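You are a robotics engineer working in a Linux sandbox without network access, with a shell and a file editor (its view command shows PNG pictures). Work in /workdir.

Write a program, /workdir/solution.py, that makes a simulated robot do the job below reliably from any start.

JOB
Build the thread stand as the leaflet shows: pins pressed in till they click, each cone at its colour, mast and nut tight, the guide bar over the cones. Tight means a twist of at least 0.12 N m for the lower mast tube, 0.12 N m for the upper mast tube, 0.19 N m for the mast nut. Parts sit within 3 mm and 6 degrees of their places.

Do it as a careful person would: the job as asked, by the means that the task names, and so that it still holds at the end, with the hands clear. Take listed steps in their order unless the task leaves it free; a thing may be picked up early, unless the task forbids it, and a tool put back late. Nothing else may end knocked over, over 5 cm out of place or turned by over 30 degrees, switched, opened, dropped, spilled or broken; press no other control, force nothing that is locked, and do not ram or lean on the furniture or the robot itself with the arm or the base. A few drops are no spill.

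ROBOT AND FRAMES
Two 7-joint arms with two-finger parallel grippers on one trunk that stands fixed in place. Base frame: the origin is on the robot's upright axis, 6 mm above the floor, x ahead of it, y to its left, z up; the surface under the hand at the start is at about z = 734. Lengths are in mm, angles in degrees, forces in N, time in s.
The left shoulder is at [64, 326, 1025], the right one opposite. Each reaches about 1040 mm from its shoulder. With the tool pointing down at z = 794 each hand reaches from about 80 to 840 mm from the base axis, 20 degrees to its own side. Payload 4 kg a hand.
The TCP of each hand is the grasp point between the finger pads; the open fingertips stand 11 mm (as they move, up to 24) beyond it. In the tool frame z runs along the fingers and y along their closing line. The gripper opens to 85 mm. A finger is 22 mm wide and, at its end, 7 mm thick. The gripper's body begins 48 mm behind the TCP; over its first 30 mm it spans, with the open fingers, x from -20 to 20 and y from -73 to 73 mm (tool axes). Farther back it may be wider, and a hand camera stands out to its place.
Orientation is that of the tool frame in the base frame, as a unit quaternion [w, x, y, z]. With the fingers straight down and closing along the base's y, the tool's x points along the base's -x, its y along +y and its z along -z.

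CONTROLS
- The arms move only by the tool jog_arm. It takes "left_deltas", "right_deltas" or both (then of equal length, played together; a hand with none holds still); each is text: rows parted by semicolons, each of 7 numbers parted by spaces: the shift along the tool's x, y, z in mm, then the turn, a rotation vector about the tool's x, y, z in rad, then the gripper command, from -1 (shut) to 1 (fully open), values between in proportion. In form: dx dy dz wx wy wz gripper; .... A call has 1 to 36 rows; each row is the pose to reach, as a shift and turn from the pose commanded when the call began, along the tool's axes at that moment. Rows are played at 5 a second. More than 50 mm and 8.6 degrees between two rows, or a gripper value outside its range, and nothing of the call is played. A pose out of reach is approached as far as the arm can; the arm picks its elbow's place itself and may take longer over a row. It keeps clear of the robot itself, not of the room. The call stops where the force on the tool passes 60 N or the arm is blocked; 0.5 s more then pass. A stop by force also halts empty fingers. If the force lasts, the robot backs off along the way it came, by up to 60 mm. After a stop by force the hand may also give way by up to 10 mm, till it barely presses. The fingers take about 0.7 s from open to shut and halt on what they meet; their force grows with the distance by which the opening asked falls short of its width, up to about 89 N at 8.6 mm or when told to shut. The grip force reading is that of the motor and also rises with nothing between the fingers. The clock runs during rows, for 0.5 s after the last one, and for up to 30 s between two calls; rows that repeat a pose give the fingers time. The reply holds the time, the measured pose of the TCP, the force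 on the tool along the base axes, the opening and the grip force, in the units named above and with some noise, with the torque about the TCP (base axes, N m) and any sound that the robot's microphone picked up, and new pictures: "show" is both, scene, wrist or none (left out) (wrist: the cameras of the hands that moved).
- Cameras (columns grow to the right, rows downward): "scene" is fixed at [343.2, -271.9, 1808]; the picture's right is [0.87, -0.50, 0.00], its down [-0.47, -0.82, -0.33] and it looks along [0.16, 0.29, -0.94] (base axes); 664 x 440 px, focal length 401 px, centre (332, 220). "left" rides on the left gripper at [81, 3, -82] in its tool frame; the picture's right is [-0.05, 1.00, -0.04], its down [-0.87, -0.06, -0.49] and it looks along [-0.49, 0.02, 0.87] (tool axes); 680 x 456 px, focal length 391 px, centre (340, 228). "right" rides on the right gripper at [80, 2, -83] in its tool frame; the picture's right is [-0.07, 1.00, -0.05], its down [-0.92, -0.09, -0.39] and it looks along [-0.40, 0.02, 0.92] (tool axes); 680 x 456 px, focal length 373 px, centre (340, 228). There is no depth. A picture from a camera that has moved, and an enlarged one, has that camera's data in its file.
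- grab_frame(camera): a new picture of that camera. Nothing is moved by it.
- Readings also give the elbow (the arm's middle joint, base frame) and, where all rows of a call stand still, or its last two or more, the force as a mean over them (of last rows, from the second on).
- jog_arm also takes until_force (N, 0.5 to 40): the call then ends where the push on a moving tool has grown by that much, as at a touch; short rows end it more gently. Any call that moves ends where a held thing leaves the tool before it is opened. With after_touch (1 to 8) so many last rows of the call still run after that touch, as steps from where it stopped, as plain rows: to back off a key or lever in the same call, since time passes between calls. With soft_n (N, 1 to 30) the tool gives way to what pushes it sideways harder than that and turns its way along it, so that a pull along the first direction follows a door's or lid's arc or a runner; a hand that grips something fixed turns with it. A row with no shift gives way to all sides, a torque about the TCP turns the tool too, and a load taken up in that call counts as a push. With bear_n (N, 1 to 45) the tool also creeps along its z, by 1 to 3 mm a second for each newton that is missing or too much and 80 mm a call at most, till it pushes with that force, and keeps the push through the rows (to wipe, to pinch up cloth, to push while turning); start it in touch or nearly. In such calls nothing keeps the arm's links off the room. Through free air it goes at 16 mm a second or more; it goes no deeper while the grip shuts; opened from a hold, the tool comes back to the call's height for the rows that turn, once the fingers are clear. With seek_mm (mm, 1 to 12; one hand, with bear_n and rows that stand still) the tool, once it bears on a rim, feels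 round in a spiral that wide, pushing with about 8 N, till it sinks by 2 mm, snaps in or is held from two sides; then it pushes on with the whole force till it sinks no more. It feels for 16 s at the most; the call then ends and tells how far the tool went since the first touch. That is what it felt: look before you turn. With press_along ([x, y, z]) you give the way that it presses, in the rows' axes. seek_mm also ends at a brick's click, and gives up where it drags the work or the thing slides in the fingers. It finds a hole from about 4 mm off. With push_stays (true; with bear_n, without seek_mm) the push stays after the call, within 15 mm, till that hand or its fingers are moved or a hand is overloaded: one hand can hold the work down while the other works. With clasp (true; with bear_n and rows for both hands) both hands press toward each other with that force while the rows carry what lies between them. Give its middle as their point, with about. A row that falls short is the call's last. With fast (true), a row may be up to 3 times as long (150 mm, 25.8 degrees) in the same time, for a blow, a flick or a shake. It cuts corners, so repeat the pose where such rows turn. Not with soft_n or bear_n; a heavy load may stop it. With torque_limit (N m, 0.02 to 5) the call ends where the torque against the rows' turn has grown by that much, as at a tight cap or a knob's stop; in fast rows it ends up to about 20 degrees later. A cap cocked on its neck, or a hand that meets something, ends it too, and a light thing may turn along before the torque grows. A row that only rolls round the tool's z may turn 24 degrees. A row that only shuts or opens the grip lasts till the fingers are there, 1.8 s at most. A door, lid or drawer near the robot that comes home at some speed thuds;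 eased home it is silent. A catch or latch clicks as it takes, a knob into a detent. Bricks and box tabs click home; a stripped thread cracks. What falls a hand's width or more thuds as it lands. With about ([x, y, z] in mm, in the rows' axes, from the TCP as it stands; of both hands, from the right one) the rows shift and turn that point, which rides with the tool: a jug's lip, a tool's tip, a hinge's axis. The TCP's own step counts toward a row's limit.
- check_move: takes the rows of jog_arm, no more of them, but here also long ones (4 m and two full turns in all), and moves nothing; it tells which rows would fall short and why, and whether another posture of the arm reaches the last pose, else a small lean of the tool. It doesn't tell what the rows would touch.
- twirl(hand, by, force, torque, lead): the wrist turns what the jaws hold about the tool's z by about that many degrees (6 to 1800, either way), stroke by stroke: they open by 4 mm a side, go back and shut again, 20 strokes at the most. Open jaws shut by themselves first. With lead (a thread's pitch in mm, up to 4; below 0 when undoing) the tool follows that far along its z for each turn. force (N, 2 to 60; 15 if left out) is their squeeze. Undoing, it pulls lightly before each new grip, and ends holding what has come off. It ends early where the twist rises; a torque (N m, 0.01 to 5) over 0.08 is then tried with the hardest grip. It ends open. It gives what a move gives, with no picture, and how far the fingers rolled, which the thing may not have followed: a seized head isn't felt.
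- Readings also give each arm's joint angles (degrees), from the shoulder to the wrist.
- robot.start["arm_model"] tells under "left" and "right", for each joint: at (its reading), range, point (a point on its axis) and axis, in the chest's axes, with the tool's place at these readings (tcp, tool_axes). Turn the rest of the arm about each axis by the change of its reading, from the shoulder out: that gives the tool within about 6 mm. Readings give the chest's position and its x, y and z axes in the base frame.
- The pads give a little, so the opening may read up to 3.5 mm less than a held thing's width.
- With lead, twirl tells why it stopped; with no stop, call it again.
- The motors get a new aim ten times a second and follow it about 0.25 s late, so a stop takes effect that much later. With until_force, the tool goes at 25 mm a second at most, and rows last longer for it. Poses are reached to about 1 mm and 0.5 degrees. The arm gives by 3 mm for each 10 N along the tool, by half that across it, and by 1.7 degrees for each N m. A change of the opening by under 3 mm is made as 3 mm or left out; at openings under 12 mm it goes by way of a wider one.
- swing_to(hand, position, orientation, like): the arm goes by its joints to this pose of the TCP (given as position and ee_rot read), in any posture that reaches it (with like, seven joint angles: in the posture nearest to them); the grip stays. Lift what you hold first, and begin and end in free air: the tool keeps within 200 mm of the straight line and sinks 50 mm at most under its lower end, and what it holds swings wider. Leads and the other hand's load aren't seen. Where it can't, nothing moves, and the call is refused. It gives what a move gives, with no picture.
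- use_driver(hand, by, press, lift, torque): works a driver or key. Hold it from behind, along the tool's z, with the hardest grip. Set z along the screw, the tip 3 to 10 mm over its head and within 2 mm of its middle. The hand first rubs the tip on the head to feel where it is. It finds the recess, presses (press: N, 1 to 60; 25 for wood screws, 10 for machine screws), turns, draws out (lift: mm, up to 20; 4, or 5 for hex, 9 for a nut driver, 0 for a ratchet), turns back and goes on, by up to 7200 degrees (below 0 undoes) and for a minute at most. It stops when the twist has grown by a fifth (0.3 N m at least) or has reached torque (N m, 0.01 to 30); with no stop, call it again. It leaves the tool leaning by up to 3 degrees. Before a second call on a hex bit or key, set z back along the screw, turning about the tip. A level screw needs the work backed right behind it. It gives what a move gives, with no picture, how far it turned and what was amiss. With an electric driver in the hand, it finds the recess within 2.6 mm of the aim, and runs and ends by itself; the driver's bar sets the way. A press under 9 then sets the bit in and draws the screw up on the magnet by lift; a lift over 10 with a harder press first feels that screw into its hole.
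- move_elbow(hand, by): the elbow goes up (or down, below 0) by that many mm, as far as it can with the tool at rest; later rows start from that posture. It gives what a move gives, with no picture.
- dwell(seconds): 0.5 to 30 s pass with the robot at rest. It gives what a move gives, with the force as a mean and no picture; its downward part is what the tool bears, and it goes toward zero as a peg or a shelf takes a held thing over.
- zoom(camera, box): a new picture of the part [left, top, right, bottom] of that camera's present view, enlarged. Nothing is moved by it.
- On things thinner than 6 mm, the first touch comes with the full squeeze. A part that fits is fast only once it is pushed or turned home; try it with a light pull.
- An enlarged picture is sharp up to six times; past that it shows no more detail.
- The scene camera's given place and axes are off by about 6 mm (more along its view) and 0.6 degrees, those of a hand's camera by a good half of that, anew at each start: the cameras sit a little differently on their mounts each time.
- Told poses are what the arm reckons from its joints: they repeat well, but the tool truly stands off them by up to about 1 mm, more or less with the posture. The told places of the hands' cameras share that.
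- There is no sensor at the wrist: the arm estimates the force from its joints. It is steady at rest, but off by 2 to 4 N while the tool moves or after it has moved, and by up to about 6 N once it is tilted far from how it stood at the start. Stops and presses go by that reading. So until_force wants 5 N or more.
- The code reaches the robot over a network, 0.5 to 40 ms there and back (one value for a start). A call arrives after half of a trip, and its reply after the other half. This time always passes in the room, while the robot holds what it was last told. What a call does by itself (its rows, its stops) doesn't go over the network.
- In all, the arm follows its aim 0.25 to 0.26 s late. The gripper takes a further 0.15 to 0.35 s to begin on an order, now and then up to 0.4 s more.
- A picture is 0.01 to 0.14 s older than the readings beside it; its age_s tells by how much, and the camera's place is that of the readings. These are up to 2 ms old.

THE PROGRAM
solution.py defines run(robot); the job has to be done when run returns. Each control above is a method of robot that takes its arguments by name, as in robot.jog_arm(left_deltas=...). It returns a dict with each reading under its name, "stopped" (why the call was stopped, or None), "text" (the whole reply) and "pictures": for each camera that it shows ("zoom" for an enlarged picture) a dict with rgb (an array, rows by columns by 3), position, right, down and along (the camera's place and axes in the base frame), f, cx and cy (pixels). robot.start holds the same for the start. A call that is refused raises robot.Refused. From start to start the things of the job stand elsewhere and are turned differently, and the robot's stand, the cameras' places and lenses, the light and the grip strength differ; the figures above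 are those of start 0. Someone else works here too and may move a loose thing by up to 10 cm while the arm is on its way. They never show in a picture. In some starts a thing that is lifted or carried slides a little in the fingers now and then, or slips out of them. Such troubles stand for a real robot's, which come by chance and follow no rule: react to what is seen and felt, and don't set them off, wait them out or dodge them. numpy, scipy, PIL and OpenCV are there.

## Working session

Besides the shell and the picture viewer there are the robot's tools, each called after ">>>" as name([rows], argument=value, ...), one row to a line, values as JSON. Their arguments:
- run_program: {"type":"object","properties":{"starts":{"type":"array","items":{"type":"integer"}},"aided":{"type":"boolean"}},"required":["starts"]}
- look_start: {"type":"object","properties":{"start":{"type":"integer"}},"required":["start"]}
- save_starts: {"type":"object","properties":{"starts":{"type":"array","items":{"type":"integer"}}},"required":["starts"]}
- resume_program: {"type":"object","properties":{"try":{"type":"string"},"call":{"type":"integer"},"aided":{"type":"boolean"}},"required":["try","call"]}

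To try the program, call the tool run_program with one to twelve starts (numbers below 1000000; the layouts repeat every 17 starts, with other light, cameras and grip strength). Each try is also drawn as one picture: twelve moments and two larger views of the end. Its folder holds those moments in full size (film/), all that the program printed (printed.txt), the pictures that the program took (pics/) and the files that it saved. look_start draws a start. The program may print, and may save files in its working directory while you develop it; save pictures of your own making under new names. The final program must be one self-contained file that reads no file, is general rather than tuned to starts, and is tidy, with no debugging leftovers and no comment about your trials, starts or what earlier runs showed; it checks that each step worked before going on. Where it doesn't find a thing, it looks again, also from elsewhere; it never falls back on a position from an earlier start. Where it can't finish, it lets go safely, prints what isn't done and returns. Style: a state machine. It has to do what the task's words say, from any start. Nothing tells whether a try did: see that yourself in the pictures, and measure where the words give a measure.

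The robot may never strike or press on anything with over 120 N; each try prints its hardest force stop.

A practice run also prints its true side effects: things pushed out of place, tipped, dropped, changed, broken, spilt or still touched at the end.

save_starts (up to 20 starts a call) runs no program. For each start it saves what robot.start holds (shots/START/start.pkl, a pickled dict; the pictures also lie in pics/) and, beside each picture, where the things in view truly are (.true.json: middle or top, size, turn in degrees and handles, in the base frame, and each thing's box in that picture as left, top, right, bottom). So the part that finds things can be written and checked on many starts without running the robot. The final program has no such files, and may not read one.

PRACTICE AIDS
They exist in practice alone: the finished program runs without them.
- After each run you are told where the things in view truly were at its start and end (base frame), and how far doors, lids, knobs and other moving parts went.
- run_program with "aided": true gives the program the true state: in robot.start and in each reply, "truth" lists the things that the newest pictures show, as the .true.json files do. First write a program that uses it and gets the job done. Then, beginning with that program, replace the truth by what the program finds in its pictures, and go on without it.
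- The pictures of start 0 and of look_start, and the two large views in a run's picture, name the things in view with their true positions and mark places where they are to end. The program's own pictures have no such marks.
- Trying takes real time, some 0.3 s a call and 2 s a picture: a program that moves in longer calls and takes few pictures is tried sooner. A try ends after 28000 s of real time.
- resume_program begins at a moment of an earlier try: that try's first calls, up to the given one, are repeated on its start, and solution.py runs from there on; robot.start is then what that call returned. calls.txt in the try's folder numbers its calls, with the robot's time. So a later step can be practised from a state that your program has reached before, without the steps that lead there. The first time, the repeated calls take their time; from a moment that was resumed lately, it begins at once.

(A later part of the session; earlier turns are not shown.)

```bash
cd /workdir && ls dev src && wc -l src/*.py
```

```text
dev:
ba.py
bench17.pkl
bench19.pkl
bench20.pkl
bench21.pkl
bench22.pkl
bench23.pkl
bench24.pkl
bench25.pkl
bench26.pkl
bench27.pkl
bench28.pkl
bench29.pkl
bench30.pkl
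bench31.pkl
bench32.pkl
bench35.pkl
build.sh
cal0.py
cal008.pkl
calls.py
ct.py
data.py
e1.py
e2.py
e3.py
e4.py
e5.py
e6.py
e7.py
e8.py
ed.py
f1.py
fing.py
lg.sh
lib0.py
lib1.py
lt.py
mc.py
mont.py
p1.py
par.sh
rec.py
s1.py
shape.py
shape1.py
shape2.py
src_ctx4
summ.py
t1.py
t10.py
t2.py
t3.py
t4.py
t5.py
t6.py
t7.py
t8.py
t9.py
tile.py
track.py
u1.py
u15.pkl
u2.py
u3.py
u4.py
u5.py
vis0.py

src:
10_geometry.py
20_shapes.py
30_vision.py
35_finding.py
40_arm.py
50_bench.py
60_planning.py
70_builder.py
  102 src/10_geometry.py
  173 src/20_shapes.py
  179 src/30_vision.py
  221 src/35_finding.py
  177 src/40_arm.py
  227 src/50_bench.py
  257 src/60_planning.py
  504 src/70_builder.py
 1840 total
```

```bash
cd /workdir && cat dev/f1.py && cat dev/rec.py && cat dev/build.sh
```

```text
# kinematic dry run of the state machine
exec(open('/workdir/dev/p1.py').read())
class FR:
    class Refused(Exception): pass
    def __init__(s,start): s.start=start; s.r=dict(start); s.t=0; s.B=None
    def pose(s,k): return Pose(s.r[k+'_position'],Rotation.from_quat(np.roll(s.r[k+'_ee_rot'],-1)).as_matrix())
    def set(s,k,P):
        a=s.B.arms[k=='right']; s.r[k+'_position']=P.p; s.r[k+'_ee_rot']=np.roll(Rotation.from_matrix(P.R).as_quat(),1); s.r[k+'_joint angles']=[0,20,0,70,0,80,-a.sign*a.posture(P.p,P.R)[2]]
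    def rows(s,kw):
        k='left' if 'left_deltas' in kw else 'right'; R=np.array([[float(x) for x in r.split()] for r in kw[k+'_deltas'].split(';')]); assert len(R)<=36
        return k,R,[s.pose(k)*Pose(r[:3],turn(np.degrees(r[3:6]))) for r in R]
    def check_move(s,**kw):
        k,R,P=s.rows(kw); a=s.B.arms[k=='right']; m=max(a.strain(p.p,p.R) for p in P)
        if m>1.2: LOG('!!check',m,[np.round(a.posture(p.p,p.R)) for p in P if a.strain(p.p,p.R)==m][0])
        return {'text':'every row is in reach' if m<=1.2 else ''}
    def jog_arm(s,**kw):
        k,R,P=s.rows(kw); f=3 if kw.get('fast') else 1; B=s.B
        for a,b in zip([s.pose(k)]+P,P): assert norm(a.p-b.p)<50*f and np.degrees(Rotation.from_matrix(a.R.T@b.R).magnitude())<8.6*f,(a.p,b.p)
        s.set(k,P[-1]); s.t+=len(R)/5+.5; w=(R[-1,6]+1)*42.5
        if 'until_force' in kw and B.arm.load: s.set(k,B.place)
        s.r[k+'_width']=w or (B.grasp.width if B.grasp else 7.6); return {**s.r,'stopped':None,'text':'snap','heard':'snap' if 'bear_n' in kw else None}
    def swing_to(s,hand,position,orientation,like): s.set(hand,Pose(position,Rotation.from_quat(np.roll(orientation,-1)).as_matrix())); return s.r
    def twirl(s,**k): return {**s.r,'stopped':'torque asked for'}
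class FV:
    camera=Pose()
    def blank(*a): pass
Arm.snap=lambda *a:FV()
def fit(part,*a,**k): p=Part(part.shape,part.pose); p.score=.6-1e-4*abs(wrap(azimuth(p.pose.R[:,0])-yaw0)); return p
def LOG(*a):
    global o
    if VERB: print(*a)
    if a[0] in('drag','!!check'): o+=f' {a}'
    if a[0]=='PLAN': o+=f' {a[1].replace("cone h","h").replace("mast n","n")[:2]}{a[2][0].upper()}{a[3]:.1f}'+('>ST' if a[10] is not None else '')
def SHOW(*a): pass
calibrate=refine_calibration=lambda *a:None
sel=[int(a) for a in sys.argv[2:]] or [s for s in sorted(SETS) if s not in(2,18)]; VERB=len(sel)==1
for s in sel[int(sys.argv[1])::2]:
    A,B0,P=bench(s); rb=FR(A[0].robot.start); b=rb.B=Builder(rb); o=f'{s}:'; t=time.time(); yaw0=azimuth(B0.base.pose.R[:,0]); B0.base.score=.7
    find_leaflet=lambda *a:B0.leaflet
    def fb(v): b.bench.kit,b.bench.base,b.bench.table=B0.kit,B0.base,B0.table
    def fp(v,around=None,anywhere=False):
        if around is None: b.bench.loose=B0.loose
        elif b.stage and b.bench.missing(b.step.shape): b.bench.loose.append(Part(b.step.shape,b.stage))
    b.bench.find_base=fb; b.bench.find_parts=fp; b.bench.check_parts=b.bench.map_table=lambda *a:None; b.bench.bare=B0.bare
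    b.run(); print(o,'sim %.0fs real %.0fs'%(rb.t,time.time()-t),flush=True)

# ---- recorder (development only)
import pickle as _pk, time as _tm, builtins as _bi
cv2.setNumThreads(1)
def _pack(r):
    r=dict(r); r['pictures']={k:{**{a:b for a,b in p.items() if a!='rgb'},'png':cv2.imencode('.png',np.ascontiguousarray(p['rgb']))[1]} for k,p in (r.get('pictures') or {}).items()}; return r
class _Rec:
    def __init__(s,robot): s._r=robot; s.Refused=robot.Refused; s.start=robot.start; s.n=0; s.sim=0; s.t0=_tm.time(); s.f=open('calls.pks','wb'); s.put(('start',{},_pack(robot.start),0))
    def put(s,x): _pk.dump(x,s.f); s.f.flush()
    def __getattr__(s,name):
        def call(**kw):
            t=_tm.time(); s.n+=1
            if s.n>1500 or t-s.t0>3300: raise RuntimeError('dev guard')
            try: r=_inject(s._r,kw) if name=='jog_arm' and _due(kw) else getattr(s._r,name)(**kw)
            except s.Refused as e: s.put((name,kw,str(e),0)); raise
            s.sim=r.get('time_s',s.sim); s.put((name,kw,_pack(r),_tm.time()-t))
            if name=='check_move' and 'every row' not in r['text']: LOG('CHECK',r['text'][-330:].replace('\n',' '))
            if r.get('heard') not in(None,'snap'): LOG('HEARD',r['heard'])
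            for x in r.get('truth') or []: _T[:]=[y for y in _T if not(y['name']==x['name'] and norm(np.subtract(y['centre'],x['centre']))<12)]+[{**x,'n':s.n}]
            if name=='twirl' and _B.step.number==8 and 'truth' in s.start: _barlog()
            return r
        return call
_T=[]; _state=['']; _dropped=set(); _rng=np.random.default_rng()
def _barlog():
    b=_B.bench; st=b.kit.steps[-2]; seat=b.seat(st); far=_B.other(_B.arm).snap(seat.at(st.shape.middle)-UP*60,190)
    p=max((fit(Part(st.shape,seat*Pose(R=turn(UP*a))),[far],(5,3,2,1,1),(1,1,1),(2,2,3)) for a in range(-20,11,5)),key=lambda p:p.score)
    LOG('barlog',p.score,azimuth(seat.R.T@p.pose.R[:,0]),[(x['name'][:12],x['yaw'],x['tilt']) for x in _T if x['n']==_R.n and any(k in x['name'] for k in('guide bar','stand base','tube','nut')) and 'board' not in x['name']])
def _due(kw):
    a=_B.arm; k=a.side+'_deltas'
    return _state[0]=='carry' and k in kw and kw[k].count(';')>8 and _B.step not in _dropped and (_dropped.add(_B.step) or _rng.random()<_INJECT.get(_B.step.number,0))
def _inject(rb,kw):
    k=_B.arm.side+'_deltas'; rows=kw[k].split(';'); n=int(len(rows)*_rng.uniform(.4,.95)); rows=[r if i<n-3 else ' '.join(r.split()[:6]+[str(min(1,(_B.arm.width+14)/42.5-1))]) for i,r in enumerate(rows[:n])]
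    rb.jog_arm(**{k:';'.join(rows+rows[-1:]*2)}); r=dict(rb.jog_arm(**{k:'0 0 0 0 0 0 -1'})); r['stopped']='INJECTED DROP of the '+_B.step.shape.name; return r
def LOG(*a):
    a=[f'{x:.2f}' if isinstance(x,float) else x for x in a]
    if a[0]=='>' and a[1] in('recover','choose','search','inspect'): _dump(a[1])
    if a[0]=='search' and _B.step: a=[*a,'TRUTH',[(x['name'][:10],x['centre'],x['tilt']) for x in _T if x['n']>_R.n-16 and 'board' not in x['name'] and {'pin':'pin','cone holder':'holder','mast nut':'nut'}.get(_B.step.shape.name,_B.step.shape.name[:3]+'' if _B.step.number!=5 else _B.step.shape.name.split()[0]+' th') in x['name'] and all(norm(p.middle-x['centre'])>6 for p in _B.bench.parts())]]
    if a[0]=='>': _state[0]=a[1]
    if a[0]=='>': _bi.print(f'>{a[1]}',end=' ',file=_log,flush=True)
    else: _bi.print(f'[{_R.n} {_R.sim:.0f}/{_tm.time()-_R.t0:.0f}s]',*a,file=_log,flush=True)
def SHOW(views,parts):
    ims=[]
    for v in views:
        im=v.rgb[...,::-1].copy()
        for p in parts:
            if not v.shows(p.skin).any(): continue
            m=Misfit(v,p,.7)
            for q,(e,a,l) in zip(v.project(m.points),m.table):
                if l>0: cv2.circle(im,tuple(np.round(q*16).astype(int).tolist()),12,(0,255,0) if a*np.exp(-e*e)>.3 else (255,0,255),-1,cv2.LINE_AA,4)
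        im[cv2.Canny(v.open*255,50,100)>0]=(255,255,0)
        ims.append(cv2.resize(im,(680,456)))
    if ims: cv2.imwrite(f'show{_R.n:04d}.jpg',np.hstack(ims))
_seen=[]
def print(*a):
    LOG('!!',*a)
    if _seen.count(a)<2: _bi.print(f'[{_R.n}]',*(str(x)[:110] for x in a))
    _seen.append(a)
def _dump(tag):
    b=_B; keep=b.robot; b.robot=None
    for a in b.arms: a.robot=None
    class P(_pk.Pickler):
        def persistent_id(s,o):
            if isinstance(o,type) and globals().get(o.__name__) is o: return o.__name__
            if isinstance(o,View): return 'None'
    try: P(open(f'state{_R.n:04d}_{tag}.pkl','wb')).dump(b)
    except Exception as e: _bi.print('dump',repr(e),file=_log)
    b.robot=keep
    for a in b.arms: a.robot=keep
def run(robot):
    global _R,_log,_B
    np.set_printoptions(precision=1,suppress=True,linewidth=200,legacy='1.25')
    _R=_Rec(robot); _log=open('log.txt','w')
    _B=Builder(_R); _B.run()
#!/bin/sh
# build.sh dev|final
cd /workdir
if [ "$1" = final ]; then cat src/*.py | grep -v -E '^\s*(LOG|SHOW)\(' > solution.py; else cat src/*.py dev/rec.py > solution.py; echo "_INJECT={$2}" >> solution.py; fi
python3 -c "import ast;ast.parse(open('solution.py').read())"; wc -l solution.py
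```

```bash
cd /workdir && cat src/10_geometry.py src/20_shapes.py src/30_vision.py
```

```text
import collections
import contextlib
import functools
import itertools
import re

import cv2
import numpy as np
from scipy import ndimage
from scipy.optimize import least_squares
from scipy.spatial import cKDTree
from scipy.spatial.transform import Rotation

UP = np.array([0.0, 0.0, 1.0])


# ---------------------------------------------------------------- geometry

def norm(v):
    return np.linalg.norm(v, axis=-1)


def unit(v):
    v = np.asarray(v, float)
    return v / np.maximum(norm(v), 1e-9)[..., None]


def dot(a, b):
    return np.einsum("...i,...i->...", a, b)


def turn(vector):
    """Rotation matrix of a rotation vector in degrees."""
    return Rotation.from_rotvec(np.array(vector, float), degrees=True).as_matrix()


def heading(angle):
    """Level unit vector at an azimuth in degrees."""
    a = np.radians(angle)
    return np.stack([np.cos(a), np.sin(a), np.zeros_like(a)], -1)


def azimuth(v):
    return np.degrees(np.arctan2(v[..., 1], v[..., 0]))


def angle_between(a, b):
    return np.degrees(np.arctan2(norm(np.cross(a, b)), dot(a, b)))


def wrap(angle):
    return (angle + 180.0) % 360.0 - 180.0


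def swing(a, b):
    """The shortest rotation that takes direction a to direction b."""
    axis = np.cross(a, b) + 1e-8 * np.cross(a, [0.6, 0.8, 0.0])
    return turn(unit(axis) * angle_between(a, b)[..., None])


class Pose:
    """A frame: its origin p and its axes, the columns of R."""

    def __init__(self, p=(0, 0, 0), R=None):
        self.p = np.array(p, float)
        self.R = np.eye(3) if R is None else np.array(R, float)

    @property
    def axis(self):
        return self.R[:, 2]

    @property
    def tilt(self):
        return angle_between(self.axis, UP)

    @property
    def angle(self):
        return np.degrees(Rotation.from_matrix(self.R).magnitude())

    def __mul__(self, other):
        return Pose(self.p + self.R @ other.p, self.R @ other.R)

    def inverse(self):
        return Pose(-self.R.T @ self.p, self.R.T)

    def at(self, local):
        return np.asarray(local, float) @ self.R.T + self.p

    def local(self, points):
        return (np.asarray(points, float) - self.p) @ self.R

    def shifted(self, by):
        return Pose(self.p + by, self.R)

    def turned(self, R, about):
        return Pose(about + R @ (self.p - about), R @ self.R)

    def nudged(self, step):
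        """Shifted and turned along its own axes, by mm and degrees."""
        return self * Pose(step[:3], turn(step[3:6]))



# ------------------------------------------------------------------- parts

# Lowest and highest hue (degrees), saturation and value (0 to 1) of each paint.
PAINTS = {
    "red": ((-28, 0.42, 0.15), (21, 1, 1)),
    "yellow": ((28, 0.30, 0.25), (72, 1, 1)),
    "green": ((80, 0.15, 0.10), (180, 1, 1)),
    "blue": ((195, 0.20, 0.15), (265, 1, 1)),
    "brass": ((20, 0.55, 0.15), (65, 1, 1)),
    "steel": ((-60, 0, 0.10), (300, 0.6, 1)),
    "pale": ((-60, 0, 0.5), (300, 0.4, 1)),
    "black": ((-60, 0, 0), (300, 0.4, 0.48)),
}
COLOURS = ("red", "yellow", "green", "blue")

# Sizes of a kit whose pins stand 64 mm apart. Profiles are (radius, height).
PIN = [(0, 0), (3.7, 0), (3.7, 10.1), (7.2, 10.1), (7.2, 13), (3.8, 13), (3.8, 71.9),
       (1.9, 76.3), (0, 76.3)]
TUBE = [(0, 0), (8.3, 0), (8.3, 4.2), (10.5, 4.2), (10.5, 15.2), (6.3, 15.2), (6.3, 96), (3.8, 96)]
LOWER = TUBE + [(3.8, 104.2), (2.9, 106.3), (0, 106.3)]
UPPER = TUBE + [(3.8, 121), (2.9, 122.6), (0, 122.6)]
HOLDER = [(4.3, 0), (18.4, 0), (18.4, 3.9), (12.9, 3.9), (12.9, 19.5), (8.7, 30.8), (4.3, 30.8)]
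CONE = [(13.5, 0), (21.1, 0), (21.1, 4.8), (25.7, 8.5), (17.9, 75.9), (11.5, 77.6),
        (10.4, 85.4), (7.6, 85.4)]
NUT = [(4.2, 0), (8.9, 0), (8.9, 4.3), (13.1, 4.3), (13.1, 13.6), (4.2, 13.6)]
ROW = (-96, -32, 32, 96)
BASE_HEIGHT, BOARD_HEIGHT = 17.3, 8.7

# A place to take a part by: an upright stretch of it, its width, and the ways the hand may face.
Grip = collections.namedtuple("Grip", "low high width yaws")


def line(a, b, spacing=4.0):
    """Points along an edge, each with the stretch of the edge that it stands for."""
    a, b = np.array(a, float), np.array(b, float)
    count = int(np.ceil(norm(b - a) / spacing))
    step = (b - a) / count
    return np.c_[a + np.outer(np.arange(count) + 0.5, step), np.tile(step, (count, 1))]


def ring(centre, radius):
    count = int(np.clip(2 * radius, 8, 32))
    out = radius * heading(np.arange(count) * 360 / count)
    return np.c_[centre + out, np.cross(UP, out) * 2 * np.pi / count]


def rectangle(centre, half_x, half_y, spacing=4.0):
    corners = np.array([(-1, -1, 0), (1, -1, 0), (1, 1, 0), (-1, 1, 0), (-1, -1, 0)])
    corners = centre + corners * [half_x, half_y, 0]
    return np.vstack([line(a, b, spacing) for a, b in itertools.pairwise(corners)])


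def sheet(centre, half_x, half_y, spacing=6.0):
    x, y = (np.linspace(-h, h, int(2 * h / spacing) + 2) for h in (half_x, half_y))
    return centre + np.array([(a, b, 0) for a in x for b in y])


class Lathe:
    """A round part. Its frame has z along its axis and its origin in its foot.

    Put down with a lean of up to its slack, it rocks back onto its foot."""
    long_way, turns = UP, range(0, 360, 10)

    def __init__(self, name, profile, paint, size, *grips):
        self.name = name
        self.r, self.z = size * np.array(profile, float).T
        self.radius, self.length = self.r.max(), self.z.max()
        self.middle = UP * self.length / 2
        self.slim = self.length > 6 * self.radius
        self.slack = 0 if self.slim else 0.6 * np.degrees(np.arctan2(self.r[1], self.length / 2))
        self.spots = [(paint, UP * self.length * share) for share in (0.3, 0.5, 0.7)]
        self.normals = unit(np.c_[np.diff(self.z), -np.diff(self.r)])
        corners = np.c_[self.r, 0 * self.r, self.z]
        self.flanks = np.vstack([line(a, b) for a, b, n in zip(corners, corners[1:], self.normals)
                                 if n[0] > 0.5])
        bends = np.diff(np.r_[-180, azimuth(self.normals), 180])
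        self.rims = np.vstack([ring(UP * z, r) for r, z, bend in zip(self.r, self.z, bends)
                               if r > 0 and bend > 30])
        self.skin = np.vstack([self.rims, *(ring(UP * p[2], p[0]) for p in self.flanks)])[:, :3]
        self.grips = [Grip(UP * low, UP * high, 2 * self.radius_at(low + 3), self.turns)
                      for low, high in size * np.array(grips)]

    def radius_at(self, z):
        return np.interp(z, self.z + 1e-6 * np.arange(len(self.z)), self.r, 0, 0)

    def edges(self, eye):
        """The outline and the rims that are seen from a point of its frame."""
        r, _, z, dr, _, dz = self.flanks.T
        cosine = (r + dr / dz * (eye[2] - z)) / max(norm(eye[:2]), 1e-6)
        parts = [self.rims]
        for side in (1, -1):
            out = heading(azimuth(eye) + side * np.degrees(np.arccos(np.clip(cosine, -1, 1))))
            flank = np.c_[out[:, :2] * r[:, None], z, out[:, :2] * dr[:, None], dz]
            parts.append(flank[abs(cosine) < 1])
        edges = np.vstack(parts)
        points = edges[:, :3]
        rays = unit(eye - points)
        nearest = -dot(points[:, :2], rays[:, :2]) / (dot(rays[:, :2], rays[:, :2]) + 1e-9)
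        levels = np.unique(np.r_[self.z - 0.05, self.z + 0.05])
        ways = np.c_[(levels - points[:, 2:]) / (rays[:, 2:] + 1e-9), nearest, 1 + 0 * nearest]
        passed = points[:, None] + np.maximum(ways, 0)[..., None] * rays[:, None]
        inside = norm(passed[..., :2]) < self.radius_at(passed[..., 2]) - 0.2
        return edges[~(inside & (ways > 0.5)).any(1)]

    def rest(self, tilt, way, level):
        """Its pose on a level surface, leant one way, with its middle over the origin."""
        R = turn(heading(way + 90.0) * tilt)
        p = -R @ self.middle
        p[2] = level - (self.skin @ R[2]).min()
        return Pose(p, R)

    def lying_tilt(self):
        return min(range(80, 120), key=lambda tilt: self.rest(tilt, 0, 0).at(self.middle)[2])


class Base:
    """The base plate. Its origin is the middle of its top, x runs along the holes."""
    name, long_way, slim = "base", (1, 0, 0), False

    def __init__(self, size):
        self.middle = np.zeros(3)
        self.half = size * np.array([130.8, 50.3])
        self.holes = size * np.array([(x, -17.5, 0) for x in ROW])
        self.labels = size * np.array([(x, -43.1, 0) for x in ROW])
        self.stud = size * np.array([0, 34.85, 0])
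        self.outline = np.vstack([rectangle(self.middle, *self.half, 12),
                                  *(ring(hole, 3.8 * size) for hole in self.holes),
                                  *(rectangle(p, 10.55 * size, 3.3 * size) for p in self.labels)])
        self.outline[:, 3:] = 4 * unit(self.outline[:, 3:])
        self.spots = [("pale", size * np.array([x, y, 0])) for x in (-115, 115) for y in (-30, 38)]
        self.skin = np.vstack([sheet(self.middle, *self.half), self.stud + UP * 10 * size])
        self.grips = [Grip(self.stud + UP * 2, self.stud + UP * 9, 7.6 * size, Lathe.turns)]

    def edges(self, eye):
        return self.outline

    def rest(self, tilt, way, level):
        return Pose(UP * (level + BASE_HEIGHT), turn(UP * way))


class Bar:
    """The guide bar. Its origin is the foot of its hub, its stem runs along -y."""
    name, long_way, turns = "guide bar", (1, 0, 0), [0]
    slim, slack, lying_tilt = False, 0, 3.7

    def __init__(self, size):
        eyelets = [ring((x, -52.3, 11.7), 3.3) for x in ROW]
        beam = rectangle((0, -52.3, 11.7), 108.4, 7.4, 8)
        beam = beam[(abs(beam[:, 0]) > 7) | (beam[:, 1] < -50)]
        stem = [line((x, -45, 11.7), (x, -11, 11.7)) for x in (-6.8, 6.8)]
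        hub = [ring(UP * 15.6, 10.6), ring(UP * 15.6, 4.2)]
        self.outline = size * np.vstack([beam, *eyelets, *stem, *hub])
        self.outline[:, 3:] = 4 * unit(self.outline[:, 3:])
        self.middle = size * np.array([0, -35, 7.8])
        spots = [(0, -52.3), (-82, -52.3), (82, -52.3), (0, -15), (-48, -52.3), (48, -52.3), (0, -34)]
        self.spots = [("white", size * np.array([x, y, 11.7])) for x, y in spots]
        top = self.outline[:, :3]
        self.skin = np.vstack([top, top * [1, 1, -1] + UP * 15.6 * size])
        places = [(0, -28.5, (90, 270))] + [(x, -52.3, (0, 180)) for x in (-30, 30)]
        self.grips = [Grip(size * np.array([x, y, 2]), size * np.array([x, y, 10]), 14 * size, yaws)
                      for x, y, yaws in places]

    def edges(self, eye):
        return self.outline

    def rest(self, tilt, way, level):
        R = turn(UP * way) @ turn([tilt, 0, 0])
        p = -R @ self.middle
        p[2] = level - (self.skin @ R[2]).min()
        return Pose(p, R)


# ------------------------------------------------------------------ vision

def camera_pose(picture):
    axes = np.stack([picture["right"], picture["down"], picture["along"]], 1)
    return Pose(picture["position"], Rotation.from_matrix(axes).as_matrix())


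def fingertip(width):
    """How far the fingertips stand beyond the TCP at this opening."""
    return np.sqrt(57.15**2 - (width / 2 - 5.9) ** 2) - 32.85


def hand_boxes(width):
    """The hand as boxes (lowest and highest corner) in the tool's frame, the fingers first."""
    y, z = min(width, OPEN) / 2, fingertip(min(width, OPEN))
    finger = np.array([[(-11, y, z - 16), (11, y + 7.6, z)],
                       [(-11, y, z - 37), (11, y + 14, z - 16)],
                       [(-19.5, y, z - 57), (19.5, y + 33, z - 37)],
                       [(-19.5, 8 + y / 5, -48), (19.5, 56 + y / 2.5, z - 57)]])
    fingers = np.stack([finger, np.sort(finger * [1, -1, 1], 1)], 1).reshape(-1, 2, 3)
    palm, body = [(-20, -73, -78), (20, 73, -48)], [(-42, -48, -140), (42, 48, -76)]
    camera, wrist = [(40, -32, -175), (120, 32, -64)], [(-70, -50, -360), (50, 50, -95)]
    return np.vstack([fingers, [palm, body, camera, wrist]])


def corners(boxes):
    return boxes[..., list(itertools.product((0, 1), repeat=3)), range(3)]


class View:
    """A picture from a hand's camera."""

    def __init__(self, arm, picture):
        self.arm, self.tool, self.hinges, self.width = arm, arm.told, arm.hinges, arm.width
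        self.rgb, self.told = np.asarray(picture["rgb"], np.uint8), camera_pose(picture)
        self.f, self.centre = picture["f"], np.array([picture["cx"], picture["cy"]]) - 0.5
        self.size = np.array(self.rgb.shape[1::-1])
        self.place_camera()

    def place_camera(self):
        self.camera = self.arm.trued(self.told, self.hinges).nudged(self.arm.lens_error)
        self.open = np.pad(np.ones(self.size[::-1] - 8, np.uint8), 4)
        self.blank(self.arm.trued(self.tool, self.hinges), hand_boxes(self.width)[:6])

    def blank(self, tool, boxes):
        """Leaves out what a hand hides."""
        for outline in self.project(tool.at(corners(boxes + [[-1], [1]]))):
            cv2.fillConvexPoly(self.open, cv2.convexHull(outline.astype(np.int32)), 0)

    def project(self, points):
        rays = self.camera.local(points)
        return self.centre + self.f * rays[..., :2] / np.maximum(rays[..., 2:], 5)

    def rays(self, pixels):
        return unit(np.c_[(pixels - self.centre) / self.f, np.ones(len(pixels))])

    def shows(self, points):
        u, v = np.moveaxis(np.clip(self.project(points) + 0.5, 0, self.size - 1).astype(int), -1, 0)
        return self.open[v, u] > 0

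    def sees(self, part):
        return self.shows(part.pose.at(part.shape.skin[::7])).mean() > 0.3

    def smooth(self):
        return cv2.GaussianBlur(self.rgb.astype(np.float32), (0, 0), 0.8) + 25

    def grain(self):
        """The way that edges run at each pixel: a vector of their doubled angle, 0 to 1 long."""
        light = np.log(self.smooth)
        gx, gy = (cv2.Sobel(light, -1, *way, scale=0.25) for way in ((1, 0), (0, 1)))
        xx, yy, xy = dot(gx, gx), dot(gy, gy), dot(gx, gy)
        faint = 0.003 + 4 * np.quantile((xx + yy)[::4, ::4], 0.3)
        return np.dstack([xx - yy, 2 * xy]) * (self.open / (xx + yy + faint))[..., None]

    def paints(self):
        """Where each paint may be. Plain is clear of edges, white is lighter than its ground."""
        hsv = cv2.cvtColor((self.smooth - 25).clip(0, 254) / 255, cv2.COLOR_RGB2HSV)
        hsv[..., 0] = (hsv[..., 0] + 60) % 360 - 60
        masks = {paint: cv2.inRange(hsv, *bounds) & self.open for paint, bounds in PAINTS.items()}
        light = np.log(cv2.GaussianBlur(self.smooth, (0, 0), 1))
        contrast = cv2.morphologyEx(light, cv2.MORPH_GRADIENT, np.ones((7, 7))).max(2)
        relief = cv2.morphologyEx(light[..., 2], cv2.MORPH_TOPHAT, np.ones((41, 41)))
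        masks["plain"], masks["rough"] = self.open & (contrast < 0.15), self.open & (contrast > 0.15)
        masks["steel"] &= contrast > 0.1
        masks["white"] = masks["pale"] & (relief > 0.11)
        return masks

    def from_above(self, image, grid, level):
        """An image of this view laid onto the cells of a level plane."""
        plane = self.camera.R.T @ np.c_[[0, grid.step, 0], [grid.step, 0, 0],
                                        np.r_[grid.corner, level] - self.camera.p]
        lens = np.c_[[self.f, 0, 0], [0, self.f, 0], [*self.centre, 1]]
        return cv2.warpPerspective(image, lens @ plane, grid.shape[::-1],
                                   flags=cv2.WARP_INVERSE_MAP | cv2.INTER_NEAREST)

    def trace(self, part, screens=()):
        """A part's edges in this picture: points, pixels, normals and lengths."""
        edges = part.shape.edges(part.pose.local(self.camera.p)) * part.size
        points = part.pose.at(edges[:, :3] + part.shape.middle * (1 - part.size))
        pixels = self.project(points)
        along = self.project(points + 0.1 * edges[:, 3:] @ part.pose.R.T) - pixels
        lengths = 10 * norm(along) * self.camera.local(points)[:, 2] / self.f
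        for screen in screens:
            lengths = lengths * ~screen.hides(points, self.camera.p)
        return points, pixels, unit(along)[:, ::-1] * [1, -1], lengths

    def probe(self, pixels, normals, reach):
        """The nearest clear edge along each normal: how far it is, and how well it agrees."""
        count = int(np.clip(2 * reach + 2, 4, 30))
        step = max(1.0, (2 * reach + 2) / count)
        ways = np.arange(-count, count + 1) * step
        spots = pixels[:, None] + ways[:, None] * normals[:, None]
        aside = normals[:, None, ::-1] * [1, -1]
        shades = sum(sample(self.smooth, spots + k * aside) for k in (-1.2, 0, 1.2))
        slopes = norm(shades[:, 2:] - shades[:, :-2])
        a, b, c = slopes[:, :-2], slopes[:, 1:-1], slopes[:, 2:]
        peaks = (b >= a) & (b > c)
        offsets = ways[2:-2] + peaks * step * (a - c) / np.minimum(2 * (a - 2 * b + c), -1e-6)
        agree = peaks * dot(sample(self.grain, spots[:, 2:-2]), doubled(normals)[:, None]).clip(0)
        best = np.arange(len(pixels)), np.argmax(agree * b**0.3 * np.exp(-0.5 * (offsets / reach) ** 2), 1)
        return offsets[best], agree[best]


def sample(image, pixels):
    return cv2.remap(image, np.ascontiguousarray(pixels, np.float32), None, cv2.INTER_LINEAR)


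def doubled(normals):
    x, y = normals.T
    return np.c_[x * x - y * y, 2 * x * y]


def calibrate(arms, views):
    """Finds how the cameras truly sit, so that the rays to the same features meet.

    Returns the points where they meet."""
    sift = cv2.SIFT_create(900, contrastThreshold=0.015, enable_precise_upscale=True)
    features = []
    for view in views:
        keys, marks = sift.detectAndCompute(cv2.cvtColor(view.rgb, cv2.COLOR_RGB2GRAY),
                                            cv2.erode(view.open, np.ones((25, 25))))
        features.append((view.rays(np.array([key.pt for key in keys]).reshape(-1, 2)), marks))
    pairs, rays = [], []
    for i, j in itertools.combinations([k for k, f in enumerate(features) if len(f[0]) > 2], 2):
        for best, second in cv2.BFMatcher().knnMatch(features[i][1], features[j][1], 2):
            if best.distance < 0.72 * second.distance:
                pairs.append((i, j))
                rays.append((features[i][0][best.queryIdx], features[j][0][best.trainIdx]))
    pairs, rays = np.array(pairs), np.array(rays)

    def meet(errors):
        cameras = [v.told.nudged(errors.reshape(2, 6)[arms.index(v.arm)]) for v in views]
        p, q = np.array([c.p for c in cameras])[pairs.T]
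        r, s = np.einsum("nkij,nkj->kni", np.array([c.R for c in cameras])[pairs], rays)
        across = np.cross(r, s)
        far_r, far_s = (dot(np.cross(q - p, w), across) / dot(across, across) for w in (s, r))
        gaps = dot(q - p, unit(across)) / np.hypot(far_r, far_s) * views[0].f
        sound = (np.minimum(far_r, far_s) > 120) & (norm(across) > 0.15)
        return gaps, p + r * far_r[:, None], sound

    spread = np.tile([3, 3, 6, 0.35, 0.35, 0.35], 2)
    errors = np.zeros(12)
    for limit, blur in ((14, 3), (4, 1), (1.5, 0.3)):
        gaps, _, sound = meet(errors)
        keep = sound & (abs(gaps) < limit)
        pairs, rays = pairs[keep], rays[keep]
        errors = least_squares(lambda e: np.r_[meet(e)[0], 0.1 * e / spread], errors,
                               loss="cauchy", f_scale=blur, x_scale=spread).x
    for arm, error in zip(arms, errors.reshape(2, 6)):
        arm.lens_error = error
    for view in views:
        view.place_camera()
    gaps, points, _ = meet(errors)
    return points[abs(gaps) < 0.6]
```

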